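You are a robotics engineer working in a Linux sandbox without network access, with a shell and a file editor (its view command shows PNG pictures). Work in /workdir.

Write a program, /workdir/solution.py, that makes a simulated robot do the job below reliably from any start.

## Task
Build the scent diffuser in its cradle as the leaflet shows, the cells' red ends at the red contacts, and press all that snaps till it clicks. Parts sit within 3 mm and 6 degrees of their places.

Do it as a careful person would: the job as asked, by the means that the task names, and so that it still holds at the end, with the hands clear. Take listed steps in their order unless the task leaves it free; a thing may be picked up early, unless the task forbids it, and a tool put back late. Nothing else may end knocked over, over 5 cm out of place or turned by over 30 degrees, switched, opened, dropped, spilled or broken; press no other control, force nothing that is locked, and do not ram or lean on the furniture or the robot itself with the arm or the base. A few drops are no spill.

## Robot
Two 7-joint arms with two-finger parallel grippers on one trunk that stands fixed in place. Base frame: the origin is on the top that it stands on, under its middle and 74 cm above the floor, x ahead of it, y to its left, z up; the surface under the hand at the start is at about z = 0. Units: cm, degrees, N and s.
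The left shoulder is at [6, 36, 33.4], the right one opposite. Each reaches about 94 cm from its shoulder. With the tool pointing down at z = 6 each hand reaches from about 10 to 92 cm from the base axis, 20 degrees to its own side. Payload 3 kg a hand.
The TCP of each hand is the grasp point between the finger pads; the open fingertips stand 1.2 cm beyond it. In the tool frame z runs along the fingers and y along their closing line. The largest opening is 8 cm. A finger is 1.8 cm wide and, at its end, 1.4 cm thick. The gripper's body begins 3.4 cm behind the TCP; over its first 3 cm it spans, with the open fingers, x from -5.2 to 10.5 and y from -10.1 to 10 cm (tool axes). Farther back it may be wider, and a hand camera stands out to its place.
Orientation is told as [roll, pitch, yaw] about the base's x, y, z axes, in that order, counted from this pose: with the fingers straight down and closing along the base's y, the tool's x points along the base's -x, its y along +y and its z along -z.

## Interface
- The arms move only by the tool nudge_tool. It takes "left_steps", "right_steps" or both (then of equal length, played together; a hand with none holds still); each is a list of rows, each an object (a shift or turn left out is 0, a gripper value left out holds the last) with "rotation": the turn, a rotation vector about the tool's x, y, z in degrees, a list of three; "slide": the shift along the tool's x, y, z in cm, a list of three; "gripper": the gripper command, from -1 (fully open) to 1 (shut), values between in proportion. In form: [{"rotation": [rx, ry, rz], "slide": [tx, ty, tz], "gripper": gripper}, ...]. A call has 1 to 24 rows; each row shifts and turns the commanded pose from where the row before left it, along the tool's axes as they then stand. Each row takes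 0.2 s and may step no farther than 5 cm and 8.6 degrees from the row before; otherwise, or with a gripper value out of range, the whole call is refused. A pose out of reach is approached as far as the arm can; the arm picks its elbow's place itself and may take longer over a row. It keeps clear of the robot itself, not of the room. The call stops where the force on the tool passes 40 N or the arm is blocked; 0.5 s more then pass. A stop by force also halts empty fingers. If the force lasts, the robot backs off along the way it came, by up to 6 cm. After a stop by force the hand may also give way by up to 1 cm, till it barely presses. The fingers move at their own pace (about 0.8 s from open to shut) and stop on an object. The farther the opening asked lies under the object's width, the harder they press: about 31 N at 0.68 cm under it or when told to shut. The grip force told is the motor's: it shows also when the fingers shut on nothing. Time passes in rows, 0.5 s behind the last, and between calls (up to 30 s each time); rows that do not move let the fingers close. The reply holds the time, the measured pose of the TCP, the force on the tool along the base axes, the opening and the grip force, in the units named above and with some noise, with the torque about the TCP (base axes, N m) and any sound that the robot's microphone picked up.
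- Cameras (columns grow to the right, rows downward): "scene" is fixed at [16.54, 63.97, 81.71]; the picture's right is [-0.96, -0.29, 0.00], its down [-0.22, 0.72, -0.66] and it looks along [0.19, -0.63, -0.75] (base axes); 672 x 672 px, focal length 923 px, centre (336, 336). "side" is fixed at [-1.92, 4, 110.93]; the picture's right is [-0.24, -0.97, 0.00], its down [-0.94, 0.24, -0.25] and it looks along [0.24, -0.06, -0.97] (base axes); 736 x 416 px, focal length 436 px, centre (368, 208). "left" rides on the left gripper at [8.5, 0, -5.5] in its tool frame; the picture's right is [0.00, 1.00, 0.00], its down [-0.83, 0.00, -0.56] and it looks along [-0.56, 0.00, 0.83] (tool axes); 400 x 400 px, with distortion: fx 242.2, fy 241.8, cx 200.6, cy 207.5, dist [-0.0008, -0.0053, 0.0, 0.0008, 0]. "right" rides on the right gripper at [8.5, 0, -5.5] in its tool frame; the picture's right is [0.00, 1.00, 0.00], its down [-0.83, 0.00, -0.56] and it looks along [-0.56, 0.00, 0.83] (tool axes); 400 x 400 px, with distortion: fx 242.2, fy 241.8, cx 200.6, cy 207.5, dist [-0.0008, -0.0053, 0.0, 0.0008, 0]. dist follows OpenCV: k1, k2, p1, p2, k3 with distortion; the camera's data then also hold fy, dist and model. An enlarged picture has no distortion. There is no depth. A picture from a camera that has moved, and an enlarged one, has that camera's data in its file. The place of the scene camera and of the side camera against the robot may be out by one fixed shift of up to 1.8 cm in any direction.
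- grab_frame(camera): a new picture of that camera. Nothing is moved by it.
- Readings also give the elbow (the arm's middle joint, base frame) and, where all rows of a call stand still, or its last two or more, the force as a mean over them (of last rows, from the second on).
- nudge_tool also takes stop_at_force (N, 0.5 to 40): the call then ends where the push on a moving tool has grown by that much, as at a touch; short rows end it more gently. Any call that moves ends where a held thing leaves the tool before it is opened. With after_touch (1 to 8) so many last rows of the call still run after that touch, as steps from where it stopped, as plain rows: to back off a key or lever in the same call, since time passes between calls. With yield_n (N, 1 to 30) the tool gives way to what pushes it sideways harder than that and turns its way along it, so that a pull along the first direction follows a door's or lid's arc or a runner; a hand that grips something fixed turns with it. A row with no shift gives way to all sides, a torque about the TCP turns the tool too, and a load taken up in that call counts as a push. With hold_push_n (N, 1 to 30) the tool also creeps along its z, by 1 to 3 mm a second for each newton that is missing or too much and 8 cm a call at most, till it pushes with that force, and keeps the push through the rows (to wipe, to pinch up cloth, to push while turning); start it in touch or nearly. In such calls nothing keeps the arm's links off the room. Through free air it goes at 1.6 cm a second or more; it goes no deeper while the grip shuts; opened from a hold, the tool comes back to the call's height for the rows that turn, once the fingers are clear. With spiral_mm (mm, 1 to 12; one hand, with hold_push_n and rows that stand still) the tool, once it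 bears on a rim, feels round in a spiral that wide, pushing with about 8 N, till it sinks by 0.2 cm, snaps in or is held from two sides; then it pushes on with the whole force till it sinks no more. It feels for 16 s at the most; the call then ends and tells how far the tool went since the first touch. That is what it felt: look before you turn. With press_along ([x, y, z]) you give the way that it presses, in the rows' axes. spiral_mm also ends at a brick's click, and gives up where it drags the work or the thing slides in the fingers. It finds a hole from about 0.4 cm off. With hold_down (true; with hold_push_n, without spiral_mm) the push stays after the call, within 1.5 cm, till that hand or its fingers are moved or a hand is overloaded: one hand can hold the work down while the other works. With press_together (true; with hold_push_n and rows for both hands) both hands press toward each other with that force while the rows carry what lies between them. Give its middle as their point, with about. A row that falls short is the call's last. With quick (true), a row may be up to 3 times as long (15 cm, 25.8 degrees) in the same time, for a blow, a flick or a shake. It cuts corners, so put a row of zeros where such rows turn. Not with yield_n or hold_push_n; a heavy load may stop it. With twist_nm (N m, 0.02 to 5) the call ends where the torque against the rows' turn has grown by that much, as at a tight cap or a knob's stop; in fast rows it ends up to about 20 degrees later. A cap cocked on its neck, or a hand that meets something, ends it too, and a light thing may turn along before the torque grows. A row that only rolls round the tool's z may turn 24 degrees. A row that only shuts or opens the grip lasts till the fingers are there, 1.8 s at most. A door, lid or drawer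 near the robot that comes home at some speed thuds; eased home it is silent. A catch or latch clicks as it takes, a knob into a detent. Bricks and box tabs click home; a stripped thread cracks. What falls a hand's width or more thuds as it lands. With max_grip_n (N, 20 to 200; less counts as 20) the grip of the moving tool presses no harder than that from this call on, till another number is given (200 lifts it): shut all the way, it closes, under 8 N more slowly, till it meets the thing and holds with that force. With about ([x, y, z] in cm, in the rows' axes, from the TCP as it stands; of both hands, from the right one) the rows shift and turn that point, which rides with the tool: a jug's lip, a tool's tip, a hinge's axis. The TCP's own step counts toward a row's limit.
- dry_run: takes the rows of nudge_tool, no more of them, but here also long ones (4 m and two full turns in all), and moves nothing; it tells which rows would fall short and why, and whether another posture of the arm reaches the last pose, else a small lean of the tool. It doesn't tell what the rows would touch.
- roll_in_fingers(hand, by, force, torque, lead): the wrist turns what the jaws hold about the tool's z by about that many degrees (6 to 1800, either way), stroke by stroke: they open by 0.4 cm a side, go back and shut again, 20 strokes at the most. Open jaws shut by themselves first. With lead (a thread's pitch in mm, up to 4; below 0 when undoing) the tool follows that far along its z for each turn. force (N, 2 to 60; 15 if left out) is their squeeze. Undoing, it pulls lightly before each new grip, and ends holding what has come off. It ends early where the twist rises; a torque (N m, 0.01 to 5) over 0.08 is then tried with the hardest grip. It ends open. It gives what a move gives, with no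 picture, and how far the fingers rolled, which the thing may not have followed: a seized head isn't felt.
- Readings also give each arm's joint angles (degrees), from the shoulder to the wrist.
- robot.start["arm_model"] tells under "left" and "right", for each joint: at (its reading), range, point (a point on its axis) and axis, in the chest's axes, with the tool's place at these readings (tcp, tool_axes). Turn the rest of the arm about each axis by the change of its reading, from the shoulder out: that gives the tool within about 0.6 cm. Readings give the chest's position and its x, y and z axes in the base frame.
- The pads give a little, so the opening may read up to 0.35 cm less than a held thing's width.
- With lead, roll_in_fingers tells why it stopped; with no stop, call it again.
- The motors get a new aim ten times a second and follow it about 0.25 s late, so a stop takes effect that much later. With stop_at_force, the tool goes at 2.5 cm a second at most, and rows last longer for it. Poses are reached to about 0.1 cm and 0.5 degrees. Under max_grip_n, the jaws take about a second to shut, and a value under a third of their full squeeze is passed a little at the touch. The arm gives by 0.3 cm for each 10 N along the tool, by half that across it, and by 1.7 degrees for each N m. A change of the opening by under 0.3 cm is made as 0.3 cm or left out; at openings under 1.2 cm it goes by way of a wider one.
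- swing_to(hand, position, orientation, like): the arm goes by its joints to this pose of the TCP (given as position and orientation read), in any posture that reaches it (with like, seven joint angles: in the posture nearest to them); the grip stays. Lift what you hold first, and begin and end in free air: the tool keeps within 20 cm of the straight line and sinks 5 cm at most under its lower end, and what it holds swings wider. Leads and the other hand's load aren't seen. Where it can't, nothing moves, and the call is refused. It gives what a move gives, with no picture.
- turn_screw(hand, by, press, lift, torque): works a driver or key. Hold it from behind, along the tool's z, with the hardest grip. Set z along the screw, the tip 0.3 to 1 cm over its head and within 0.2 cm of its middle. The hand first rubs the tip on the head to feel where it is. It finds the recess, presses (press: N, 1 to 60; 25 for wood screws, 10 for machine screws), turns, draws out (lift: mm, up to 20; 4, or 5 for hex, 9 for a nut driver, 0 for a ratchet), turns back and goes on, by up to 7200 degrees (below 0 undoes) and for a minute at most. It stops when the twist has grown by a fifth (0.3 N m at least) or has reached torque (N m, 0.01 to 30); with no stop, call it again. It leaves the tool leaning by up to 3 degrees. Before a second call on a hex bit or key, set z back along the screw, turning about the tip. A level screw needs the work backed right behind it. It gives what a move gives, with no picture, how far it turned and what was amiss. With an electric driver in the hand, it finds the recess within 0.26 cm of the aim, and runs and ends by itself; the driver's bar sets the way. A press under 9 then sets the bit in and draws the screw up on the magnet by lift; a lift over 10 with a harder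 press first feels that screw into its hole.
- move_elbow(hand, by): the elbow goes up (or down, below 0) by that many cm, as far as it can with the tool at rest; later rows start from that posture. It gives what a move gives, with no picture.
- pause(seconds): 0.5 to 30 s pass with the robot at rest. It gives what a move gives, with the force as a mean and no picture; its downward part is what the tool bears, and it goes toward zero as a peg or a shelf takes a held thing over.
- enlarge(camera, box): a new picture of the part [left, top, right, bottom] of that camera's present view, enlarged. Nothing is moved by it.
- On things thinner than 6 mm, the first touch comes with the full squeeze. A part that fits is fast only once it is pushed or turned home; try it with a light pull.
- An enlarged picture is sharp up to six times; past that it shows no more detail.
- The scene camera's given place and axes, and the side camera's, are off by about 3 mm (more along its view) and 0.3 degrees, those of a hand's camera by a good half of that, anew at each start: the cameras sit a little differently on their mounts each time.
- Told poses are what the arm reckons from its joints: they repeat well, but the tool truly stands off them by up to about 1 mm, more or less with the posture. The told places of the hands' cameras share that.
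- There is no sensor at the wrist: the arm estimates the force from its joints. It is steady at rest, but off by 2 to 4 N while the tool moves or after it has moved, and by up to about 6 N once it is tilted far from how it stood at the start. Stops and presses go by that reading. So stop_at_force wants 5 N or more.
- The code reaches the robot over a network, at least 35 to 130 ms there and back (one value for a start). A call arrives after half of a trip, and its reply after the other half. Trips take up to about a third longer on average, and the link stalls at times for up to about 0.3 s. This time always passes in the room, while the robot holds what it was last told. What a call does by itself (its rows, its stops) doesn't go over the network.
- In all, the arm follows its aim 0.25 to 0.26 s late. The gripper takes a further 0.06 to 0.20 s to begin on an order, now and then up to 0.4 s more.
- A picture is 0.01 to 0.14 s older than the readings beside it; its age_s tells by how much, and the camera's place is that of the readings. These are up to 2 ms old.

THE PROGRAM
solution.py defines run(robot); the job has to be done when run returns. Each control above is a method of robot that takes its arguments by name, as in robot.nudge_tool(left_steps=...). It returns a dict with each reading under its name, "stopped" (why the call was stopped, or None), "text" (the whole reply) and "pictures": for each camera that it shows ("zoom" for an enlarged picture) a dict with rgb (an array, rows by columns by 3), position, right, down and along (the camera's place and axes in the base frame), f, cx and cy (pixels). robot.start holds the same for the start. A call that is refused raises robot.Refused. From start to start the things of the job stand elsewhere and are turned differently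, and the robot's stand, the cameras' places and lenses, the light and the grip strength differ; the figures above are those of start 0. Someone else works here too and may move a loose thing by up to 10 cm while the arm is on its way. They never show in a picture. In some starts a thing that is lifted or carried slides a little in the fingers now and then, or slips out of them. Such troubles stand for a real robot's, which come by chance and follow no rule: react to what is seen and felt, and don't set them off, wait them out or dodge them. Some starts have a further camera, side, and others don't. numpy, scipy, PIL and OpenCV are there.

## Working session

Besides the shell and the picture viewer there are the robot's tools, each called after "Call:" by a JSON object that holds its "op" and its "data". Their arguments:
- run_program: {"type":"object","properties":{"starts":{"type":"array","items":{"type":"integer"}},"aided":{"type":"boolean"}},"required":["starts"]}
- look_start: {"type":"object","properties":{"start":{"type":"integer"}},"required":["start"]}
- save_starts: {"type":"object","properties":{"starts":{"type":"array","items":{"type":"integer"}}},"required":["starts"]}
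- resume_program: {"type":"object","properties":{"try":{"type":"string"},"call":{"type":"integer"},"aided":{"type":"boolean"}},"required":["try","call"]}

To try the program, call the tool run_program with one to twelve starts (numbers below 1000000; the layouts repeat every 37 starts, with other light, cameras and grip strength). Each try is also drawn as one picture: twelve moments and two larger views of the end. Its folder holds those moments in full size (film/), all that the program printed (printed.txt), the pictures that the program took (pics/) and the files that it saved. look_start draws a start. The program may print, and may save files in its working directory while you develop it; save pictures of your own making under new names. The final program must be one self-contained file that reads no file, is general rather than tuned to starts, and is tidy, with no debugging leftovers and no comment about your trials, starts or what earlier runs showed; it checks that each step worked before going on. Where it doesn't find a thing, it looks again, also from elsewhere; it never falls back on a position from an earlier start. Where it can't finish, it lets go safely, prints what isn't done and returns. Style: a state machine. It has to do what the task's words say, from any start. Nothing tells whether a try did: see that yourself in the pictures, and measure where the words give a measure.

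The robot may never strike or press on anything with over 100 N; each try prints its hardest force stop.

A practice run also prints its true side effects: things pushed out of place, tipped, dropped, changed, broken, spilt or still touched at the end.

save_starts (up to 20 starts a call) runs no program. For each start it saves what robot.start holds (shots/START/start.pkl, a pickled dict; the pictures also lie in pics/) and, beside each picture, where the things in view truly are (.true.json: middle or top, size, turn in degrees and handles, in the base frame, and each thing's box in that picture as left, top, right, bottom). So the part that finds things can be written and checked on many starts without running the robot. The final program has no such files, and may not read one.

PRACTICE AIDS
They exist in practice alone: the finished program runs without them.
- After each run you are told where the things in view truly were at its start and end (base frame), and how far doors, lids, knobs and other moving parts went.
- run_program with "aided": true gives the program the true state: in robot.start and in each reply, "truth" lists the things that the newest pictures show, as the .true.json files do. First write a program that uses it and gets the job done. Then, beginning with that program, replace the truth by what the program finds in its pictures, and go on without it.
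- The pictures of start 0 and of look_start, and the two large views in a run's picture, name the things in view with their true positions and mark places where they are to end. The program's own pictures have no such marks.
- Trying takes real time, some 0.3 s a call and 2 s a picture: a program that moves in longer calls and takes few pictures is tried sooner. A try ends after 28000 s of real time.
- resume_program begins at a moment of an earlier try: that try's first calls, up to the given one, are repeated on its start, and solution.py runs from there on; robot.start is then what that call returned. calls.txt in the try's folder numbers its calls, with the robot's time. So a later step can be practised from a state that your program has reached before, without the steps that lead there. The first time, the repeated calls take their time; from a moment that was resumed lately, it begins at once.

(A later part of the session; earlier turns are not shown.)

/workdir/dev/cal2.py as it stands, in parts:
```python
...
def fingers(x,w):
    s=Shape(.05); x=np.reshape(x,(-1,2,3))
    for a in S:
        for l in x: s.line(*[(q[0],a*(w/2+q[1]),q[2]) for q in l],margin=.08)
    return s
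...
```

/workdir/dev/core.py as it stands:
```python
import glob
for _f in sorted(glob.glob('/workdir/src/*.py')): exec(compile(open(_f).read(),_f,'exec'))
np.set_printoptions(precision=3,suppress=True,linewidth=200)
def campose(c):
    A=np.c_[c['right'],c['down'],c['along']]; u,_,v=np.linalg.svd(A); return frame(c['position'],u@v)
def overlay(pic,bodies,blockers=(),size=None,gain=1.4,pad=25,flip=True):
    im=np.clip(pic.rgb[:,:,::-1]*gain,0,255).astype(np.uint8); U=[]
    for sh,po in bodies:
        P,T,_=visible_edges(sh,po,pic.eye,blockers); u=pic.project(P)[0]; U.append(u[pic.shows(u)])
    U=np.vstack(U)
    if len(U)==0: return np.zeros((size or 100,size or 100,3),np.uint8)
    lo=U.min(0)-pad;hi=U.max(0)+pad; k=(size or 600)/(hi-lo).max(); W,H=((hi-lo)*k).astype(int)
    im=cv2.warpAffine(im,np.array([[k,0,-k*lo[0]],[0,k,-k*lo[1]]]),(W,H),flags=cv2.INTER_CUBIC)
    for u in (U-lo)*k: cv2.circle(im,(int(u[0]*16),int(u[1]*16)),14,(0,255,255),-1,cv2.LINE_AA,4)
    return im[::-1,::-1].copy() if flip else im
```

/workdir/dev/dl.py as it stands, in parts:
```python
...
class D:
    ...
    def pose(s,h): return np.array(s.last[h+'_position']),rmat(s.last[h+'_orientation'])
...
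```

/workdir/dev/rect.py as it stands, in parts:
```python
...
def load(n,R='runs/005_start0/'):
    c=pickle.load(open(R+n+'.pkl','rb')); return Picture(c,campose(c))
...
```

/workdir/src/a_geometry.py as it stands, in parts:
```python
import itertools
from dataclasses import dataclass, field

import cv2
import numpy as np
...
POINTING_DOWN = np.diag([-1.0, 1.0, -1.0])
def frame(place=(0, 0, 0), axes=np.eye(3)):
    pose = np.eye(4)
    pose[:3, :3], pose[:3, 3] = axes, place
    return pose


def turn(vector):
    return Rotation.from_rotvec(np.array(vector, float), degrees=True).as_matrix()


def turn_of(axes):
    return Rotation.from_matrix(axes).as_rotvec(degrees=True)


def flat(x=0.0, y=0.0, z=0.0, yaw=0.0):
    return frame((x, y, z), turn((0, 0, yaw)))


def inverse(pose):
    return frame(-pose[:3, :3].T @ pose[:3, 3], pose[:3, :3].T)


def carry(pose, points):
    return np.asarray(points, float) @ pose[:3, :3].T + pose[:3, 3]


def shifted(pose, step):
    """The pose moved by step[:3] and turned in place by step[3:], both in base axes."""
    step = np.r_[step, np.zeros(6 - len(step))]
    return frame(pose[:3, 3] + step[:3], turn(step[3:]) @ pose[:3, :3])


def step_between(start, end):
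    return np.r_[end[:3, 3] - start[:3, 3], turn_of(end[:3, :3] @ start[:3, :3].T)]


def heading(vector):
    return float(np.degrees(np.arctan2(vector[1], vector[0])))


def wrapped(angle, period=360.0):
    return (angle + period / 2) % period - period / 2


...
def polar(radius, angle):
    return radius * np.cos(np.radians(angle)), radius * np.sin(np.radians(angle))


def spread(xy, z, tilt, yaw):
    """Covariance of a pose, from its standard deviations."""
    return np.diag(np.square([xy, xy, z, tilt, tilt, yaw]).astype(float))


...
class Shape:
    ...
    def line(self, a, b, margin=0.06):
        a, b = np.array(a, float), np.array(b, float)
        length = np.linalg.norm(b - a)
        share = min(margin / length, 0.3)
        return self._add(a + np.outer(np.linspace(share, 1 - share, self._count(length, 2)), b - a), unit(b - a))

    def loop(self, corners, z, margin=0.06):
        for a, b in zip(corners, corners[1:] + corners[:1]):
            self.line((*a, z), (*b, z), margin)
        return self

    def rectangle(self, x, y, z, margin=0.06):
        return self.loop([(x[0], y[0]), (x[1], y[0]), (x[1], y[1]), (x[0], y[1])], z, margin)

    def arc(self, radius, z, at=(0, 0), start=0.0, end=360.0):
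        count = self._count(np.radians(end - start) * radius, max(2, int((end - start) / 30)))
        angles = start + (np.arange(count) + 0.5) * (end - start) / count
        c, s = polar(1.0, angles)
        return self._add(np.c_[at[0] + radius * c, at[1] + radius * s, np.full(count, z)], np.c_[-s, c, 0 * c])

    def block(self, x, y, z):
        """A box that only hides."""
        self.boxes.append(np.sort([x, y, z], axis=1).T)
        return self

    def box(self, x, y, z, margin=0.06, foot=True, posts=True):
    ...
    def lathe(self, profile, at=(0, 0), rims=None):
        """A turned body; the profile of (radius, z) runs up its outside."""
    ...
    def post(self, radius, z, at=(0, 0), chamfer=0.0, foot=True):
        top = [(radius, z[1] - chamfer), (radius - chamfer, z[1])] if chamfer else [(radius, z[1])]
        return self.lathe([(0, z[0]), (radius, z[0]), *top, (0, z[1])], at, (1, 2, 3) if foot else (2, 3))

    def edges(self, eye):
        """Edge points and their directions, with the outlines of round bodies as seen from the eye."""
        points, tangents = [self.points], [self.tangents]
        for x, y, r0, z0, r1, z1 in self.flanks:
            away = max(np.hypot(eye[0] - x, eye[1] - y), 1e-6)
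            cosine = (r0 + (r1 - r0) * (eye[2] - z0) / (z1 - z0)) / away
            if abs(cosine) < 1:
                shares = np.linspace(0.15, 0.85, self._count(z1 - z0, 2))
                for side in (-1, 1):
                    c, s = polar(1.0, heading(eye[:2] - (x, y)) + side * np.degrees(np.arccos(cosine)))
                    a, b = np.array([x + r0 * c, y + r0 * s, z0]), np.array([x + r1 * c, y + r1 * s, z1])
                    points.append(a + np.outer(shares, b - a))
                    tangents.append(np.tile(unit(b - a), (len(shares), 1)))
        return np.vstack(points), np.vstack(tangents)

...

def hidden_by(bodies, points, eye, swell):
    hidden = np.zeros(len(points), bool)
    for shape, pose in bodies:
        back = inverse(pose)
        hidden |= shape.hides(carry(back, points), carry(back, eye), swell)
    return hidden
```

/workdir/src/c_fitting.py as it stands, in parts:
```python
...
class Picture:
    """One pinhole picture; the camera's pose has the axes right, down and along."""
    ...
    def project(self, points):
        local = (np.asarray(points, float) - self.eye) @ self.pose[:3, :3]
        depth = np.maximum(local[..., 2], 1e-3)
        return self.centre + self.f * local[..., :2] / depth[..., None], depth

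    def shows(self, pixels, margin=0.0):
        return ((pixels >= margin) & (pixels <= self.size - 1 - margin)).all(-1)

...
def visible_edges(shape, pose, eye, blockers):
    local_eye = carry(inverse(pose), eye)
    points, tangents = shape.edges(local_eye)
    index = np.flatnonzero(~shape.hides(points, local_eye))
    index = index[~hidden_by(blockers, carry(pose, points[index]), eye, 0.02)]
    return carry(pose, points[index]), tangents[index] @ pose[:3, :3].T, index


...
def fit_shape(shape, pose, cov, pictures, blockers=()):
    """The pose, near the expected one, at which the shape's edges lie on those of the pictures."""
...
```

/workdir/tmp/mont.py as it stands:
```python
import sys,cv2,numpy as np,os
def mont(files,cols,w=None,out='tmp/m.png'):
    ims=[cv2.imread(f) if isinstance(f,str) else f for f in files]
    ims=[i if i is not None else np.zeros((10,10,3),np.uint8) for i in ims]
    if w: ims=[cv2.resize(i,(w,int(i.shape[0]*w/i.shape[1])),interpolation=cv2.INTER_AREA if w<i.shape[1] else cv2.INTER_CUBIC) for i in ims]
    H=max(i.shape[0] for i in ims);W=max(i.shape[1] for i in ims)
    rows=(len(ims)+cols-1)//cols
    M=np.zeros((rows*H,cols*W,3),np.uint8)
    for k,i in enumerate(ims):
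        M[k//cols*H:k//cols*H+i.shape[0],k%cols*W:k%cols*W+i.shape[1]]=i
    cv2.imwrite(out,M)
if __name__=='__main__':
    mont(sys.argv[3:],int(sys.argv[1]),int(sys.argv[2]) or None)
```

```bash
cd /workdir && python3 - <<'E'
s=open('src/a_geometry.py').read()
s=s.replace('''def hidden_by(bodies''','''class Group:
    """Shapes that keep their poses toward each other."""

    def __init__(self, *members):
        self.members = members

    def edges(self, eye):
        each = [(shape.edges(carry(inverse(pose), eye)), pose) for shape, pose in self.members]
        return (np.vstack([carry(pose, points) for (points, _), pose in each]),
                np.vstack([tangents @ pose[:3, :3].T for (_, tangents), pose in each]))

    def hides(self, points, eye, swell=-0.012):
        return hidden_by(self.members, points, eye, swell)

    @cached_property
    def skin(self):
        return np.vstack([carry(pose, shape.skin) for shape, pose in self.members])


def hidden_by(bodies''')
s=s.replace('''    def edges(self, eye):
        """Edge points''','''    @cached_property
    def skin(self):
        """Points all over the surface, about half a cm apart."""
        points = [self.points]
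        for low, high in self.boxes:
            x, y = (np.linspace(a, b, 2 + int((b - a) / 0.7)) for a, b in zip(low[:2], high[:2]))
            points.append(list(itertools.product(x, y, high[2:])))
        for x, y, r0, z0, r1, z1 in self.cones:
            for share in np.linspace(0, 1, 2 + int(np.hypot(r1 - r0, z1 - z0) / 0.6)):
                radius = r0 + share * (r1 - r0)
                c, s = polar(radius, np.linspace(0, 360, 4 + int(14 * radius), endpoint=False))
                points.append(np.c_[x + c, y + s, np.full(len(c), z0 + share * (z1 - z0))])
        points = np.vstack(points)
        return points[np.unique(np.round(points / 0.3), axis=0, return_index=True)[1]]

    def edges(self, eye):
        """Edge points''',1)
s=s.replace("from dataclasses import dataclass, field\n","from dataclasses import dataclass, field\nfrom functools import cached_property\n")
open('src/a_geometry.py','w').write(s)
E
cat > src/b_shapes.py <<'E'

# ----------------------------------------------------------------------------
# The kit. Each part's origin is under its middle; x runs toward the fan
# ----------------------------------------------------------------------------

SIDES = (-1, 1)
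TURRET_X = 5.5
LYING = turn((0, 90, 0))


def both(half):
    return -half, half


def fivefold(shape, corners, z):
    for k in range(5):
        turned = carry(flat(yaw=72 * k), [(*corner, z) for corner in corners])
        for a, b in zip(turned, turned[1:]):
            shape.line(a, b, 0.04)


def cradle_shape():
    shape = Shape().block(both(9.5), both(3.6), (0, 0.6))
    for a in SIDES:
        shape.line((-5.6, a * 3.6, 0.6), (5.6, a * 3.6, 0.6)).line((-9.5, a * 3.6, 0), (9.5, a * 3.6, 0))
        for z in (0.6, 1.1):
            shape.line((a * 8.87, -2.95, z), (a * 8.87, 2.95, z))
        shape.line((a * 9.5, -3.6, 0.6), (a * 9.5, 3.6, 0.6))
        shape.block((a * 8.87, a * 9.5), both(3.6), (0, 1.1)).block((a * 9.07, a * 9.3), both(3.4), (0, 1.3))
        shape.loop([(a * 9.5, -1.15), (a * 11.5, -1.15), (a * 11.5, 1.15), (a * 9.5, 1.15)], 0.4)
        shape.block((a * 9.5, a * 11.5), both(1.15), (0, 0.4)).post(0.445, (0.4, 0.7), (a * 10.52, 0))
        for b in SIDES:
            shape.box((a * 5.62, a * 8.87), (b * 2.96, b * 3.6), (0.6, 1.1))
            shape.box((a * 5.82, a * 8.67), (b * 3.16, b * 3.5), (0.6, 1.3), foot=False, posts=False)
    return shape


def chassis_shape():
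    shape = Shape().box(both(8.8), both(2.9), (0, 0.78)).box(both(8.5), both(2.55), (0.78, 1.09))
    for a in SIDES:
        for b in SIDES:
            shape.post(0.375, (1.09, 1.4), (TURRET_X + a * 1.6, b * 1.6)).post(0.375, (1.09, 1.9), (a * 1.6, b * 1.7))
        shape.post(0.167, (1.4, 3.0), (TURRET_X + a * 1.6, a * 1.6), 0.1).post(0.167, (1.9, 2.6), (a * 1.6, 1.7), 0.1)
        shape.box((-3.02, -2.81), (a * 0.5, a * 1.7), (1.09, 2.6)).box((-8.37, -8.17), (a * 0.5, a * 1.7), (1.09, 2.84))
        for x in (-7.0, -4.2):
            clip = (x - 0.29, x + 0.29)
            shape.box(clip, (a * 0.33, a * 1.87), (1.09, 1.46), posts=False)
            shape.box(clip, (a * 0.06, a * 0.33), (1.09, 2.2), foot=False).box(clip, (a * 1.87, a * 2.13), (1.09, 2.2))
    return shape


def fan_shape():
    shape = Shape(0.12).box(both(2.0), both(2.0), (0, 1.0), margin=0.35, posts=False).arc(1.7, 1.0).arc(0.72, 0.95)
    for corner in itertools.product(both(1.6), repeat=2):
        shape.arc(0.2, 1.0, corner)
    return shape


def board_shape():
    shape = Shape(0.12).box(both(2.2), both(2.3), (0, 0.15), margin=0.3, posts=False)
    shape.box(both(0.68), (0.12, 1.48), (0.15, 1.16), foot=False).post(0.3, (1.16, 2.77), (0, 0.8), 0.1, foot=False)
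    for a in SIDES:
        shape.arc(0.2, 0.15, (a * 1.6, 1.7)).box((a * 0.664, a * 1.536), (-1.736, -0.864), (0.15, 0.92))
        shape.post(0.22, (0.92, 2.8), (a * 1.1, -1.3), 0.1)
    return shape


def cell_shape():
    body = Shape(0.1).lathe([(0, -2.5), (0.71, -2.5), (0.71, 1.25), (0.71, 2.32), (0, 2.32)])
    return Group((body, frame((0, 0, 0.71), LYING)))


def cover_shape():
    shape = Shape().box(both(8.8), both(2.9), (0, 2.9)).rectangle((-7.98, -3.2), both(2.085), 2.9)
    shape.lathe([(2.32, 2.9), (2.32, 3.27), (2.14, 3.27), (2.14, 2.9)], (TURRET_X, 0), rims=(1, 2))
    shape.arc(1.48, 2.9, (TURRET_X, 0)).arc(0.4, 2.9, (0, 0.8))
    for a in SIDES:
        shape.arc(0.32, 2.9, (a * 1.1, -1.3)).arc(0.25, 2.9, (a * 1.1, -2.455))
    return shape


def hatch_shape():
    shape = Shape(0.12).box(both(2.65), both(2.35), (0.4, 0.55), posts=False)
    return shape.box(both(1.35), both(0.59), (0.55, 1.45)).block(both(2.3), both(2.0), (0, 0.4))


def button_shape(radius, height):
    return Shape(0.08).post(radius, (0, height), chamfer=0.125)


def cup_shape():
    profile = [(0, 0), (2.75, 0), (2.75, 1.89), (2.45, 1.89), (2.45, 3.15), (2.355, 3.29), (2.25, 3.29),
               (2.146, 3.13), (2.146, 1.7), (0, 1.7)]
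    shape = Shape(0.15).lathe(profile, rims=range(1, 8))
    for k in range(5):
        shape.arc(0.645, 1.89, polar(1.13, 72 * k)).arc(0.34, 1.89, polar(1.13, 72 * k))
    return shape


def bundle_shape():
    shape = Shape(0.1).arc(2.07, 3.78).arc(2.07, 4.09)
    shape.cones += [(0, 0, 1.8, 0.6, 1.8, 5.87), (0, 0, 1.95, 5.87, 1.95, 6.8), (0, 0, 1.95, 6.8, 0, 6.8)]
    for b in SIDES:
        fivefold(shape, [(0.309, b * 0.167), (1.597, b * 1.104)], 6.8)
        fivefold(shape, [(0.41, b * 0.135), (1.52, b * 0.943)], 6.8)
        fivefold(shape, [(1.859, 0), (1.824, b * 0.45), (1.71, b * 0.85)], 6.8)
        fivefold(shape, [(1.9, 0), (1.86, b * 0.45), (1.75, b * 0.85)], 0.86)
        for z in (5.87, 6.8):
            fivefold(shape, [(1.966, 0), (1.922, b * 0.5), (1.806, b * 0.95)], z)
    return shape


class Clear(Shape):
    def hides(self, points, eye, swell=0.0):
        return np.zeros(len(points), bool)


def sleeve_shape():
    return Clear(0.15).lathe([(2.762, 0), (2.762, 6.8)]).arc(2.56, 0).arc(2.56, 6.8)


def vent_cap_shape():
    profile = [(0, 0), (2.4, 0), (2.4, 0.7), (2.766, 0.7), (2.766, 1.69), (2.466, 2.0), (0, 2.0)]
    shape = Shape(0.12).lathe(profile, rims=(3, 4, 5))
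    for b in SIDES:
        fivefold(shape, [(0.68, b * 0.13), (1.35, b * 0.62)], 2.0)
    for k in range(5):
        shape.arc(1.67, 2.0, start=72 * k - 19, end=72 * k + 19)
    return shape

E
cat > src/d_hand.py <<'E'
# ----------------------------------------------------------------------------
# One arm with its gripper and camera
# ----------------------------------------------------------------------------

CAMERA_MOUNT = frame((8.5, 0, -5.5), turn((0, -34.216, 0)) @ turn((0, 0, 90)))
FINGERTIP = 1.2
FINGER_EDGES = [((0.872, 0.913, -0.499), (0.826, 0.924, 0.999)), ((0.85, 0.785, -0.501), (-0.85, 0.786, -0.492)),
                ((0.738, 0.101, 1.107), (0.748, 0.8, 1.122)), ((-0.858, 0.05, -0.481), (-0.865, 0.699, -0.495))]


def finger_edges(opening):
    shape = Shape(0.05)
    for side, ends in itertools.product(SIDES, FINGER_EDGES):
        shape.line(*[(x, side * (opening / 2 + y), z) for x, y, z in ends], margin=0.08)
    return shape


def hand_shape(opening):
    """The gripper as boxes in the tool frame: the fingers first."""
    shape, gap = Shape(), opening / 2
    for side in SIDES:
        shape.block(both(0.9), (side * gap, side * (gap + 1.45)), (-0.6, FINGERTIP))
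        shape.block(both(1.0), (side * (gap + 0.8), side * (gap + 2.1)), (-1.8, -0.6))
        shape.block(both(1.1), (side * (gap + 1.2), side * (gap + 2.65)), (-3.4, -1.8))
    shape.block(both(2.2), both(10.3), (-4.2, -3.4)).block(both(3.2), both(10.3), (-10.5, -4.2))
    shape.block((-5.2, -3.0), both(2.2), (-9.6, -5.4)).block(both(6.0), both(6.0), (-28.0, -10.5))
    return shape


def tool_axes(yaw, tilt=0.0):
    """Fingers down, then leaned about their closing line; a tilt above 0 lifts the camera."""
    return turn((0, 0, yaw)) @ turn((0, tilt, 0)) @ POINTING_DOWN


def tool_yaw(pose):
    return heading(pose[:3, 1]) - 90


def rows_along(start, poses, pace, twist=8.0):
    rows = []
    for end in poses:
        step = step_between(start, end)
        count = int(np.ceil(max(np.linalg.norm(step[:3]) / pace, np.linalg.norm(step[3:]) / twist, 1e-3)))
        for k in range(count):
            axes = shifted(start, step * k / count)[:3, :3]
            rows.append({"slide": (step[:3] @ axes / count).tolist(), "rotation": (step[3:] @ axes / count).tolist()})
        start = end
    return rows


class Hand:
    def __init__(self, robot, side):
        self.robot, self.side, self.mount = robot, side, CAMERA_MOUNT
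        arm = robot.start["arm_model"][side]
        self.shoulder = np.array(robot.start["chest position"]) + arm["point"][0]
        self.outward = np.sign(self.shoulder[1])
        self.roll_middle = -45.0 * self.outward
        self.sounds = []
        self.read(robot.start)
        self.lens = robot.start["pictures"][side]
        self.camera_shift = self.lens["position"] - (self.pose @ CAMERA_MOUNT)[:3, 3]

    def read(self, reply):
        axes = Rotation.from_euler("xyz", reply[f"{self.side}_orientation"], degrees=True).as_matrix()
        self.pose = frame(reply[f"{self.side}_position"], axes @ POINTING_DOWN)
        self.opening = reply[f"{self.side}_gripper_width"]
        self.force = np.array(reply[f"{self.side}_wrist_force"])
        self.reply = reply
        return reply

    def send(self, rows, **options):
        """Plays the rows; tells whether they all ran."""
        for first in range(0, len(rows), 24):
            if self.read(self.robot.nudge_tool(**{f"{self.side}_steps": rows[first:first + 24]}, **options))["stopped"]:
                return False
        return True

    def follow(self, poses, pace=4.0, **options):
        return self.send(rows_along(self.pose, poses, pace), **options)

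    def reach(self, pose, pace=2.0, within=0.025):
        """Goes to the pose and takes out what the joints' friction leaves."""
        for _ in range(4):
            if not self.follow([pose], pace):
                return False
            miss = step_between(self.pose, pose)
            if np.linalg.norm(miss[:3]) < within and np.linalg.norm(miss[3:]) < 10 * within:
                break
        return np.linalg.norm(miss[:3]) < 0.3

    def open_to(self, opening, **options):
        return self.send([{"gripper": float(np.clip(1 - opening / 4, -1, 1))}], **options)

    def rest(self, seconds=0.5):
        self.read(self.robot.pause(seconds=seconds))

    def can_follow(self, poses):
        rows = rows_along(self.pose, poses, 400, 170)
        return f"{self.side} hand would fall short" not in self.robot.dry_run(**{f"{self.side}_steps": rows})

    def round_shoulder(self, pose):
        """Distance and bearing from the shoulder, the wrist's roll and the tool's lean."""
        away = pose[:2, 3] - self.shoulder[:2]
        roll = self.roll_middle + wrapped(tool_yaw(pose) - heading(away) - self.roll_middle)
        lean = turn_of(turn((0, 0, -tool_yaw(pose))) @ pose[:3, :3] @ POINTING_DOWN)
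        return np.r_[np.linalg.norm(away), heading(away), roll, lean]

    def pose_at(self, place, z):
        distance, bearing, roll = place[:3]
        axes = turn((0, 0, bearing + roll)) @ turn(place[3:]) @ POINTING_DOWN
        return frame((*(self.shoulder[:2] + polar(distance, bearing)), z), axes)

    def arc_to(self, start, end, height):
        a, b = self.round_shoulder(start), self.round_shoulder(end)
        count = int(np.ceil(max(abs(b[1] - a[1]) / 20, abs(b[2] - a[2]) / 45, 1)))
        return [self.pose_at(a + (b - a) * share, height) for share in np.linspace(0, 1, count + 1)] + [end]

    def picture(self, data):
        axes = Rotation.from_matrix(np.c_[data["right"], data["down"], data["along"]]).as_matrix()
        return Picture(data, frame(data["position"] - self.camera_shift, axes) @ inverse(CAMERA_MOUNT) @ self.mount)

    def photograph(self, points, margin=0.3, tiles=2):
        """Enlarged pictures, at most tiles by tiles, of as many of the points as the camera sees."""
        view = Picture(self.lens, self.pose @ self.mount)
        pixels, depth = view.project(points)
        seen = view.shows(pixels) & (depth > 2)
        if not seen.any():
            return []
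        pixels, border = pixels[seen], margin * view.f / np.median(depth[seen])
        low, high = np.maximum(pixels.min(0) - border, 0), np.minimum(pixels.max(0) + border, view.size)
        side = int(np.ceil(max((high - low).max() / tiles, view.size[0] / 6)))
        counts = np.ceil((high - low) / side - 1e-6).astype(int)
        pictures = []
        for cell in itertools.product(*map(range, counts)):
            corner = (low + high) / 2 + (cell - counts / 2) * side
            corner = np.clip(np.round(corner), 0, view.size - side).astype(int)
            if (np.abs(pixels - corner - side / 2) < side / 2 + border / 2).all(1).any():
                reply = self.robot.enlarge(camera=self.side, box=[*corner.tolist(), *(corner + side).tolist()])
                pictures.append(self.picture(reply["pictures"]["zoom"]))
        return pictures

    def body(self):
        return hand_shape(self.opening), self.pose

    def calibrate(self):
        """Finds how the camera sits on its mount from where it sees the fingers."""
        edges, along = finger_edges(self.opening), self.pose[:3, :3] @ self.mount[:3, 2]
        points = carry(self.pose, edges.points)
        pictures = [picture for side in SIDES for picture in self.photograph(points[side * edges.points[:, 1] > 0], 0.5, 1)]
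        cov = spread(0.1, 0.1, 0.12, 0.12)
        cov[:3, :3] += np.outer(along, along) * 0.04
        fit = fit_shape(edges, self.pose, cov, pictures)
        if fit.support > 0.45:
            self.mount = inverse(fit.pose) @ self.pose @ self.mount
        return fit.support > 0.45

E
python3 - <<'E'
import sys; sys.path[:0]=['/workdir/dev','/workdir/tmp']
from core import *
c,s=polar(1,34.216)
NOM=frame((8.5,0,-5.5),np.array([[0,1,0],[-c,0,-s],[-s,0,c]]).T)
print(np.abs(NOM-CAMERA_MOUNT).max())
print(tool_axes(0,30)@[8.5,0,-5.5])
for f in (cradle_shape,chassis_shape,cover_shape,bundle_shape,sleeve_shape,cell_shape): print(len(f().skin))
E
```

```text
2.220446049250313e-16
[-4.611  0.     9.013]
988
1490
781
625
662
157
```

```bash
mkdir -p /workdir/dev && cd /workdir && cat > dev/exp.py <<'E'
import sys,pickle,time,os; sys.path[:0]=['/workdir/dev','/workdir/tmp']
from core import *
from mont import mont
from types import SimpleNamespace as NS
class Rec:
    def __init__(s,robot,n=0): s._r=robot; s.n=n; s.start=robot.start; s.truth={}; s.note(robot.start)
    def note(s,r):
        if r.get('truth'): s.last_truth=r['truth']
    def __getattr__(s,k):
        f=getattr(s._r,k)
        def g(**a):
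            s.n+=1; r=f(**a); s.note(r)
            extra={k:v for k,v in r.items() if not(k.startswith(('left_','right_','chest','left ','right ')) or k in('text','pictures','truth','time_s','stopped'))}
            if k!='dry_run' and (r['stopped'] or extra): print('   #',s.n,k,r['stopped'],extra)
            return r
        return g
SH=dict(cradle=cradle_shape(),chassis=chassis_shape(),fan=fan_shape(),retainer=button_shape(.6,.9),board=board_shape(),cell=cell_shape(),cover=cover_shape(),hatch=hatch_shape(),
 red=button_shape(.7,1.1),green=button_shape(.7,1.1),knob=Shape(.08).post(.92,(0,1.5)),filter=Shape(.12).post(2.0,(0,.9)),cup=cup_shape(),bundle=bundle_shape(),sleeve=sleeve_shape(),vent=vent_cap_shape())
NAME={'diffuser chassis':'chassis','small fan':'fan','fan retainer':'retainer','circuit board':'board','battery cell':'cell','diffuser cover':'cover','battery hatch':'hatch','red key cap':'red','green key cap':'green','speed knob':'knob','filter pad':'filter','turret cup':'cup','scented tube bundle':'bundle','clear sleeve':'sleeve','vent cap':'vent'}
ANY=tuple(range(0,360,15))
K=dict( # period, tcp, headings of tool yaw in part frame, width
 chassis=(360,(-.5,0,1.35),(0,180),5.8), fan=(90,(0,0,1.4),(0,90,180,270),4), retainer=(0,(0,0,1.4),ANY,1.2), board=(360,(0,.45,1.55),(90,270),1.36),
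 cell=(360,(0,0,1.5),(0,180),1.42), cover=(360,(0,0,2.4),(0,180),5.8), hatch=(180,(0,0,1.85),(0,180,90,270),1.18), red=(0,(0,0,1.4),ANY,1.4), green=(0,(0,0,1.4),ANY,1.4), knob=(0,(0,0,1.5),ANY,1.85),
 filter=(0,(0,0,1.65),ANY,4), cup=(72,(0,0,1.7),ANY,5.5), bundle=(72,(0,0,6.4),tuple(range(90,450,36)),3.85), sleeve=(0,(0,0,6),ANY,5.52), vent=(72,(0,0,2.0),ANY,5.53))
STEPS=[('chassis',(0,0,0),.7,'cradle'),('fan',(5.5,0,1.4),1.6,'chassis'),('retainer',(7.1,1.6,2.4),.6,'chassis'),('retainer',(3.9,-1.6,2.4),.6,'chassis'),('board',(0,0,1.9),.7,'chassis'),
 ('cell',(-5.6,1.1,1.45),1.4,'chassis'),('cell',(-5.6,-1.1,1.45),1.4,'chassis'),('cover',(0,0,.78),3.9,'chassis'),('hatch',(-5.6,0,3.28),.4,'cover'),('red',(1.1,-1.3,4.0),.7,'cover'),('green',(-1.1,-1.3,4.0),.7,'cover'),
 ('knob',(0,.8,3.8),.9,'cover'),('filter',(5.5,0,3.68),.4,'cover'),('cup',(5.5,0,3.68),.9,'cover'),('bundle',(5.5,0,4.7),2.3,'cup'),('sleeve',(5.5,0,5.57),5.9,'cup'),('vent',(5.5,0,11.67),.7,'bundle')]
def clearance(shape,pose,pts):
    if len(pts)==0: return 9
    p=carry(inverse(pose),pts); B=np.array(shape.boxes+[[[3,-2.2,-9.5],[10.6,2.2,-4.5]]])
    d=np.maximum(B[None,:,0]-p[:,None],p[:,None]-B[None,:,1])
    return float(np.where((d<0).all(2),d.max(2),np.linalg.norm(np.maximum(d,0),axis=2)).min())
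def fmt(p): return np.r_[p[:3,3],turn_of(p[:3,:3])].round(2)
class X:
    def __init__(s,robot):
        s.r=robot; s.hands={k:Hand(robot,k) for k in('left','right')}
        for h in s.hands.values(): h.calibrate(); print(h.side,step_between(CAMERA_MOUNT,h.mount))
        s.loose=[]
        for t in robot.start['truth']:
            if t['name'] in NAME:
                n=NAME[t['name']]; p=flat(*t['centre'][:2],0,t['yaw'])
                if n=='sleeve': p=flat(*t['centre'][:2],2.76,t['yaw']+90)@frame((-3.4,0,0),LYING)
                s.loose.append([n,p])
        s.loose.append(['vent',flat(54.6,-45.1,0,-104)])
        s.built={'cradle':flat(29.44,-6.04,0,-90.1)}; s.all=[('cradle',s.built['cradle'])]; s.active=None; s.i=0
        for h in s.hands.values(): h.follow([shifted(h.pose,(0,0,45-h.pose[2,3]))])
        for h in s.hands.values(): s.park(h)
    def __getstate__(s):
        d=dict(vars(s)); d['r']=None; d['hands']={k:{**vars(h),'robot':None} for k,h in s.hands.items()}; d['active']=s.active and s.active.side; return d
    def attach(s,robot):
        s.r=robot
        for k,v in list(s.hands.items()):
            h=Hand.__new__(Hand); vars(h).update(v); h.robot=robot; s.hands[k]=h; h.rest()
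        s.active=s.active and s.hands[s.active]
    def park(s,h):
        h.follow(h.arc_to(h.pose,h.pose_at(np.array([42,70*h.outward,0,0,0,0.]),38),38),pace=4.8)
    def work(s): return s.built['chassis'] if 'chassis' in s.built else s.built['cradle']@flat(z=.6)
    def pts(s,skip=None): return np.vstack([carry(p,SH[n].skin) for n,p in s.all]+[carry(t[1],SH[t[0]].skin) for t in s.loose if t is not skip])
    def travel(s,h,pose,below=0):
        if s.active not in(None,h): s.park(s.active)
        s.active=h; z=max(s.pts()[:,2].max()+2.5+max(below,1.2),pose[2,3],min(h.pose[2,3],20))
        return h.follow(h.arc_to(h.pose,pose,z))
    def shot(s,tag,pics,bodies,blockers):
        ims=[overlay(p,bodies,blockers,size=400,pad=400,flip=False) if 0 else draw(p,bodies,blockers) for p in pics]
        if ims: mont(ims,min(4,len(ims)),None,f'{s.i:02d}_{tag}.jpg')
    def fit(s,h,tag,n,pose,cov,blockers,tiles=2):
        pics=h.photograph(carry(pose,SH[n].skin),.4+2*np.sqrt(cov[0,0]),tiles); blockers=[h.body()]+list(blockers)
        F=fit_shape(SH[n],pose,cov,pics,blockers); print(f'  {tag} {n} sup {F.support:.2f} n{F.count} d',step_between(pose,F.pose).round(2),'sd',np.sqrt(np.diag(F.cov)).round(3))
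        s.shot(tag+'_'+n,pics,[(SH[n],F.pose)],blockers); return F
    def truth(s,n):
        W=s.work()
        for t in s.r.last_truth:
            if NAME.get(t['name'])==n and np.hypot(*(np.array(t['centre'][:2])-W[:2,3]))<12: print('   TRUE',n,carry(inverse(W),t['centre']).round(2),'yaw',round(wrapped(t['yaw']-heading(W[:3,0])),1),'tilt',t['tilt'],'z',np.array(t['foot_top_z'])-W[2,3].round(2))
    def plan(s,i,side=None,only=None):
        n,at,drop,host=STEPS[i]; per,tcp,heads,w=K[n]; best=[]; B=np.vstack([carry(p,SH[m].skin) for m,p in s.all])
        for t in s.loose:
            if t[0]!=n: continue
            P=s.pts(t); P=P[np.linalg.norm(P[:,:2]-t[1][:2,3],axis=1)<16]
            for a in only or heads:
                G=frame(tcp,tool_axes(a)); g=t[1]@G; c1=clearance(hand_shape(min(8,w+2)),g,P)
                for b in range(0,360,per or 30):
                    seat=s.work()@flat(*at,b); c2=clearance(hand_shape(w+.5),seat@G,B)
                    for h in s.hands.values():
                        if side and h.side!=side: continue
                        u,v=h.round_shoulder(g),h.round_shoulder(seat@G)
                        cost=sum(max(0,30-x[0])+max(0,x[0]-76)+max(0,abs(x[2]-h.roll_middle)-140)+abs(x[2])/300 for x in(u,v))+5*max(0,.8-c1)+5*max(0,.5-c2)+(h is not s.active)*.5+abs(u[2]-v[2])/300
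                        best.append((cost,len(best),h,t,G,b,c1,c2))
        best.sort(); c=best[0]; print('STEP',i,n,c[2].side,'cost %.2f'%c[0],'clear',np.round(c[6:],2),'grip yaw',round(tool_yaw(c[4])),'seat',c[5]); return c[2:6]
    def pick(s,h,t,G,grip=0,force=200,opening=None):
        n=t[0]; w=K[n][3]; top=carry(t[1],SH[n].skin)[:,2].max(); g=t[1]@G
        s.travel(h,shifted(g,(0,0,top+1.2+3-g[2,3]))); h.open_to(8)
        F=s.fit(h,'table',n,t[1],spread(.2,.1,.2,2 if K[n][0] else .01),[]); g=F.pose@G; g=frame(g[:3,3],tool_axes(tool_yaw(g)))
        h.open_to(opening or min(8,w+2)); h.reach(shifted(g,(0,0,top+1.7-g[2,3]))); h.reach(g,1); h.open_to(grip,max_grip_n=force); h.rest()
        print('  width',h.opening,h.reply[h.side+'_grasp_force']); held=inverse(h.pose)@F.pose; s.loose=[x for x in s.loose if x is not t]
        h.follow([shifted(h.pose,(0,0,2))],1); s.held=held; s.inhand(h,n,'lift'); 
    def inhand(s,h,n,tag,k=1):
        F=s.fit(h,tag,n,h.pose@s.held,spread(.1*k,.04,.7*k,1.5*k if K[n][0] else .01),[]); s.held=inverse(h.pose)@F.pose
    def host(s,h,host,n,tag):
        F=s.fit(h,tag,host,s.built[host],spread(.1,.05,.15,.4),([(SH[n],h.pose@s.held)] if n else [])+[(SH[m],p) for m,p in s.all if m not in(host,'cradle')],3); s.built[host]=F.pose
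        s.all=[(m,F.pose if m==host else p) for m,p in s.all]
    def seat(s,i,b):
        n,at,drop,host=STEPS[i]; ref=flat(0,0,-.6) if host=='cradle' else flat(*[x[1] for x in STEPS if x[0]==host][0])
        p=s.built[host]@inverse(ref)@flat(*at,b); return flat(*p[:3,3],heading(p[:3,0]))
    def align(s,h,i,b):
        n,at,drop,host=STEPS[i]; tool=lambda up:shifted(s.seat(i,b)@inverse(s.held),(0,0,up))
        look=tool(drop+2.0)
        if n in('chassis','cover'): look=look@flat(0,7.5,-1)
        s.travel(h,look,s.held[2,3]); s.host(h,host,n,'far'); h.reach(tool(drop+.4)); s.inhand(h,n,'near',.5)
        if n not in('chassis','cover'): s.host(h,host,n,'near')
        h.reach(tool(drop+.25)); s.goal=tool(0); print('  miss',step_between(h.pose,tool(drop+.25)).round(3))
    def tell(s,h,tag): print('  ',tag,'to go',step_between(s.goal,h.pose).round(2),'F',h.force,'w',h.opening)
    def insert(s,h,over=.15,force=8):
        h.follow([shifted(s.goal,(0,0,-over))],.15,stop_at_force=force); s.tell(h,'insert')
    def push(s,h,f,rows=6): h.send([{}]*rows,hold_push_n=f); s.tell(h,f'push {f}')
    def release(s,h,i,b,gap=.8):
        n=STEPS[i][0]; h.open_to(min(8,K[n][3]+gap)); s.tell(h,'open'); h.follow([shifted(h.pose,(0,0,4))],1); h.open_to(8)
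        F=s.fit(h,'check',n,s.seat(i,b),spread(.08,.2,1.5,1.5 if K[n][0] else .01),[(SH[m],p) for m,p in s.all if m!='cradle']); s.truth(n)
        s.built[n]=flat(*F.pose[:3,3],heading(F.pose[:3,0])-b) if n in('chassis','cover','cup','bundle') else F.pose; s.all.append((n,s.built[n]))
    def press(s,h,point,yaw,f,opening=0):
        p=frame(carry(s.work(),point),tool_axes(yaw)); s.goal=shifted(p,(0,0,1.2)); h.open_to(opening); h.reach(shifted(p,(0,0,3.5))); h.reach(shifted(p,(0,0,1.6)))
        for x in np.atleast_1d(f): s.push(h,float(x))
        h.follow([shifted(h.pose,(0,0,4))],1)
    def save(s): s.i+=1; pickle.dump((s,s.r.n),open(f'state_{s.i}.pkl','wb')); print('== saved',s.i,'call',s.r.n)
def draw(pic,bodies,blockers):
    im=np.clip(pic.rgb[:,:,::-1]*1.3,0,255).astype(np.uint8).copy()
    for sh,po in bodies:
        u=pic.project(visible_edges(sh,po,pic.eye,blockers)[0])[0]
        for q in u[pic.shows(u)]: cv2.circle(im,(int(q[0]*16),int(q[1]*16)),12,(0,255,255),-1,cv2.LINE_AA,4)
    return im
def resume(robot,path):
    x,n=pickle.load(open('/workdir/runs/'+path,'rb')); x.attach(Rec(robot,n)); return x
E
cat > solution.py <<'E'
import sys; sys.path.insert(0,'/workdir/dev')
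from exp import *
def run(robot):
    x=X(Rec(robot))
    for i in range(5):
        h,t,G,b=x.plan(i); x.pick(h,t,G); x.align(h,i,b); x.insert(h)
        for f in (8,15,25): x.push(h,f)
        x.release(h,i,b); x.save()
E
```

```text
(no output)
```

Call:
{"op": "run_program", "data": {"starts": [0], "aided": true}}

```text
start 0: the program ran to its end; ended at 228 s after 279 calls; force stops 1, the hardest at 52 N; side effects: none; picture: runs/009_start0/film.png
truly, at the start (base frame, cm): diffuser chassis middle [15.5, 13.9, 1.6], turned 118.0 degrees; small fan middle [48.7, 0.5, 0.5], turned 138.0 degrees; circuit board middle [31.3, 12.1, 1.4], turned -80.0 degrees; filter pad middle [10.3, -16.5, 0.5], turned -90.0 degrees; scented tube bundle middle [47.0, -35.9, 3.4], turned 119.0 degrees; fan retainer middle [42.5, -5.5, 0.5], turned -101.0 degrees; fan retainer middle [53.1, 12.9, 0.5], turned -128.0 degrees; battery cell middle [43.0, 8.9, 0.7], turned 102.0 degrees; battery cell middle [42.7, 16.8, 0.7], turned 81.0 degrees; diffuser cover middle [30.3, -39.5, 1.7], turned 75.0 degrees; battery hatch middle [53.3, 27.6, 0.8], turned -177.0 degrees; speed knob middle [47.1, -11.5, 0.8], turned -176.0 degrees; green key cap middle [51.7, 18.9, 0.6], turned -67.0 degrees; red key cap middle [36.6, -0.7, 0.6], turned 150.0 degrees; turret cup middle [59.2, -31.3, 1.7], turned 145.0 degrees; clear sleeve middle [43.7, -20.0, 2.8], turned -44.0 degrees
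truly, at the end (base frame, cm): diffuser chassis middle [15.5, 13.9, 1.6], turned 118.0 degrees; small fan middle [29.3, -11.4, 1.1], turned 89.0 degrees; circuit board middle [28.5, -5.7, 2.0], turned -90.0 degrees; filter pad middle [10.3, -16.5, 0.5], turned -90.0 degrees; scented tube bundle middle [47.0, -35.9, 3.4], turned 119.0 degrees; fan retainer middle [53.1, 12.9, 0.5], turned -128.0 degrees; battery cell middle [43.0, 8.9, 0.7], turned 102.0 degrees; battery cell middle [42.7, 16.8, 0.7], turned 81.0 degrees; diffuser cover middle [30.3, -39.5, 1.7], turned 75.0 degrees; battery hatch middle [53.3, 27.6, 0.8], turned -177.0 degrees; speed knob middle [47.1, -11.5, 0.8], turned -176.0 degrees; green key cap middle [51.7, 18.9, 0.6], turned -67.0 degrees; red key cap middle [36.6, -0.7, 0.6], turned 150.0 degrees; turret cup middle [59.2, -31.3, 1.7], turned 145.0 degrees; clear sleeve middle [43.7, -20.0, 2.8], turned -44.0 degrees; vent cap middle [54.6, -45.1, 1.0], turned -104.0 degrees
5.47 times; it has an f, cx and cy of its own': ''}
   # 258 enlarge None {'5.45 times; it has an f, cx and cy of its own': ''}
  near board sup 0.57 n419 d [-0.01  0.04 -0.05 -0.05  0.06  0.07] sd [0.006 0.002 0.006 0.07  0.183 0.077]
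   # 259 enlarge None {'2.95 times; it has an f, cx and cy of its own': ''}
   # 260 enlarge None {'2.94 times; it has an f, cx and cy of its own': ''}
   # 261 enlarge None {'2.98 times; it has an f, cx and cy of its own': ''}
   # 262 enlarge None {'2.97 times; it has an f, cx and cy of its own': ''}
   # 263 enlarge None {'2.97 times; it has an f, cx and cy of its own': ''}
   # 264 enlarge None {'2.96 times; it has an f, cx and cy of its own': ''}
  near chassis sup 0.22 n954 d [-0.12  0.08 -0.    0.02  0.03 -0.04] sd [0.007 0.01  0.009 0.1   0.134 0.073]
   # 265 nudge_tool None {'stops so far': '1, the hardest at 52 N'}
   # 266 nudge_tool None {'stops so far': '1, the hardest at 52 N'}
   # 267 nudge_tool None {'stops so far': '1, the hardest at 52 N'}
   # 268 nudge_tool None {'stops so far': '1, the hardest at 52 N'}
  miss [ 0.018  0.026  0.023 -0.317 -0.518 -0.06 ]
   # 269 nudge_tool None {'stops so far': '1, the hardest at 52 N'}
   insert to go [-0.05  0.04 -0.08  0.02  0.02 -0.24] F [-0.2  1.  -0.1] w 1.32
   # 270 nudge_tool None {'stops so far': '1, the hardest at 52 N'}
   push 8 to go [-0.02  0.01 -1.29  0.12  0.02 -0.24] F [-0.5  0.2  1.3] w 1.32
   # 271 nudge_tool None {'stops so far': '1, the hardest at 52 N'}
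   push 15 to go [-0.01  0.   -2.34  0.02 -0.18 -0.14] F [-5.4  3.3 16.9] w 1.32
   # 272 nudge_tool None {'stops so far': '1, the hardest at 52 N'}
   push 25 to go [ 0.    0.   -2.35 -0.08 -0.18 -0.14] F [-7.   4.  27.1] w 1.32
   # 273 nudge_tool None {'stops so far': '1, the hardest at 52 N'}
   open to go [ 0.    0.   -2.36 -0.08 -0.18 -0.14] F [ 0.1  1.2 -0.3] w 2.13
   # 274 nudge_tool None {'stops so far': '1, the hardest at 52 N'}
   # 275 nudge_tool None {'stops so far': '1, the hardest at 52 N'}
   # 276 enlarge None {'5.78 times; it has an f, cx and cy of its own': ''}
   # 277 enlarge None {'5.77 times; it has an f, cx and cy of its own': ''}
   # 278 enlarge None {'5.79 times; it has an f, cx and cy of its own': ''}
   # 279 enlarge None {'5.77 times; it has an f, cx and cy of its own': ''}
  check board sup 0.14 n491 d [-0.12  0.03 -0.25 -0.82 -0.07 -1.04] sd [0.012 0.005 0.014 0.197 0.192 0.164]
   TRUE board [-0.    0.02  1.05] yaw -0.1 tilt 0 z [-0.35  2.45]
== saved 5 call 279
```

```bash
cd /workdir && cat runs/009_start0/printed.txt | cut -c1-220 | head -70
```

```text
   # 1 enlarge None {'4.50 times; it has an f, cx and cy of its own': ''}
   # 2 enlarge None {'4.51 times; it has an f, cx and cy of its own': ''}
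left [-0.099 -0.103  0.026 -0.014 -0.008 -0.035]
   # 3 enlarge None {'4.50 times; it has an f, cx and cy of its own': ''}
   # 4 enlarge None {'4.51 times; it has an f, cx and cy of its own': ''}
right [-0.063 -0.126 -0.079 -0.002 -0.044 -0.002]
STEP 0 chassis left cost 8.88 clear [5.01 0.15] grip yaw 0 seat 0
   # 13 enlarge None {'4.38 times; it has an f, cx and cy of its own': ''}
   # 14 enlarge None {'4.39 times; it has an f, cx and cy of its own': ''}
   # 15 enlarge None {'4.37 times; it has an f, cx and cy of its own': ''}
   # 16 enlarge None {'4.39 times; it has an f, cx and cy of its own': ''}
  table chassis sup 0.54 n1455 d [-0.04  0.06  0.04  0.09  0.03 -0.48] sd [0.01  0.006 0.024 0.13  0.16  0.06 ]
  width 0.0 23.7
   # 29 enlarge None {'3.87 times; it has an f, cx and cy of its own': ''}
   # 30 enlarge None {'3.87 times; it has an f, cx and cy of its own': ''}
   # 31 enlarge None {'3.87 times; it has an f, cx and cy of its own': ''}
   # 32 enlarge None {'3.87 times; it has an f, cx and cy of its own': ''}
  lift chassis sup 0.26 n1457 d [ 0.05  0.08 -0.02 -0.1   0.16 -0.06] sd [0.012 0.014 0.028 0.306 0.358 0.077]
   # 34 enlarge None {'5.42 times; it has an f, cx and cy of its own': ''}
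   # 35 enlarge None {'5.45 times; it has an f, cx and cy of its own': ''}
   # 36 enlarge None {'5.47 times; it has an f, cx and cy of its own': ''}
   # 37 enlarge None {'5.44 times; it has an f, cx and cy of its own': ''}
   # 38 enlarge None {'5.47 times; it has an f, cx and cy of its own': ''}
   # 39 enlarge None {'5.47 times; it has an f, cx and cy of its own': ''}
  far cradle sup 0.52 n737 d [ 0.02  0.05 -0.01 -0.09  0.02  0.12] sd [0.004 0.008 0.019 0.092 0.131 0.032]
   # 44 enlarge None {'3.95 times; it has an f, cx and cy of its own': ''}
   # 45 enlarge None {'3.95 times; it has an f, cx and cy of its own': ''}
   # 46 enlarge None {'3.94 times; it has an f, cx and cy of its own': ''}
   # 47 enlarge None {'3.95 times; it has an f, cx and cy of its own': ''}
  near chassis sup 0.13 n1466 d [ 0.04  0.07  0.01 -0.1  -0.06  0.04] sd [0.012 0.012 0.028 0.209 0.3   0.103]
  miss [ 0.002 -0.073 -0.064  0.008  0.499  0.01 ]
   insert to go [ 0.01  0.03 -0.23 -0.13 -0.01 -0.02] F [0.6 1.  0.1] w 0.0
   push 8 to go [-0.01 -0.03 -1.79 -0.13 -0.01 -0.02] F [-0.7  0.9  0.8] w 0.0
   push 15 to go [-0.13 -0.14 -4.42 -0.13 -0.01 -0.02] F [-0.6  2.2  0.9] w 0.0
   push 25 to go [-0.08 -0.18 -7.57 -0.13 -0.01 -0.02] F [0.1 1.9 0.5] w 0.0
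   open to go [-0.1  -0.18 -7.57 -0.13 -0.01 -0.02] F [0.  1.9 0.5] w 6.63
   # 59 enlarge None {'3.43 times; it has an f, cx and cy of its own': ''}
   # 60 enlarge None {'3.44 times; it has an f, cx and cy of its own': ''}
   # 61 enlarge None {'3.43 times; it has an f, cx and cy of its own': ''}
   # 62 enlarge None {'3.44 times; it has an f, cx and cy of its own': ''}
  check chassis sup 0.14 n1438 d [-0.01 -0.04  0.26 -0.04 -0.63 -0.01] sd [0.013 0.013 0.031 0.204 0.486 0.089]
== saved 1 call 62
STEP 1 fan left cost 0.17 clear [3.16 0.51] grip yaw -180 seat 180
   # 65 enlarge None {'5.96 times; it has an f, cx and cy of its own': ''}
   # 66 enlarge None {'5.96 times; it has an f, cx and cy of its own': ''}
   # 67 enlarge None {'5.96 times; it has an f, cx and cy of its own': ''}
   # 68 enlarge None {'5.96 times; it has an f, cx and cy of its own': ''}
  table fan sup 0.80 n294 d [-0.02 -0.04 -0.06 -0.05  0.07  0.4 ] sd [0.006 0.005 0.008 0.102 0.1   0.084]
  width 3.93 31.3
   # 81 enlarge None {'5.47 times; it has an f, cx and cy of its own': ''}
   # 82 enlarge None {'5.45 times; it has an f, cx and cy of its own': ''}
   # 83 enlarge None {'5.47 times; it has an f, cx and cy of its own': ''}
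   # 84 enlarge None {'5.45 times; it has an f, cx and cy of its own': ''}
  lift fan sup 0.76 n260 d [ 0.05  0.08 -0.02 -0.03  0.25  0.1 ] sd [0.006 0.005 0.005 0.071 0.068 0.081]
   # 86 enlarge None {'4.18 times; it has an f, cx and cy of its own': ''}
   # 87 enlarge None {'4.23 times; it has an f, cx and cy of its own': ''}
   # 88 enlarge None {'4.24 times; it has an f, cx and cy of its own': ''}
   # 89 enlarge None {'4.21 times; it has an f, cx and cy of its own': ''}
   # 90 enlarge None {'4.25 times; it has an f, cx and cy of its own': ''}
   # 91 enlarge None {'4.25 times; it has an f, cx and cy of its own': ''}
   # 92 enlarge None {'4.19 times; it has an f, cx and cy of its own': ''}
   # 93 enlarge None {'4.24 times; it has an f, cx and cy of its own': ''}
   # 94 enlarge None {'4.25 times; it has an f, cx and cy of its own': ''}
  far chassis sup 0.08 n553 d [-0.06  0.03 -0.03  0.01  0.   -0.18] sd [0.008 0.011 0.02  0.132 0.137 0.089]
   # 99 enlarge None {'5.62 times; it has an f, cx and cy of its own': ''}
   # 100 enlarge None {'5.60 times; it has an f, cx and cy of its own': ''}
   # 101 enlarge None {'5.62 times; it has an f, cx and cy of its own': ''}
   # 102 enlarge None {'5.62 times; it has an f, cx and cy of its own': ''}
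  near fan sup 0.72 n256 d [-0.01 -0.04  0.   -0.23 -0.13 -0.11] sd [0.002 0.007 0.005 0.061 0.077 0.082]
   # 103 enlarge None {'3.81 times; it has an f, cx and cy of its own': ''}
```

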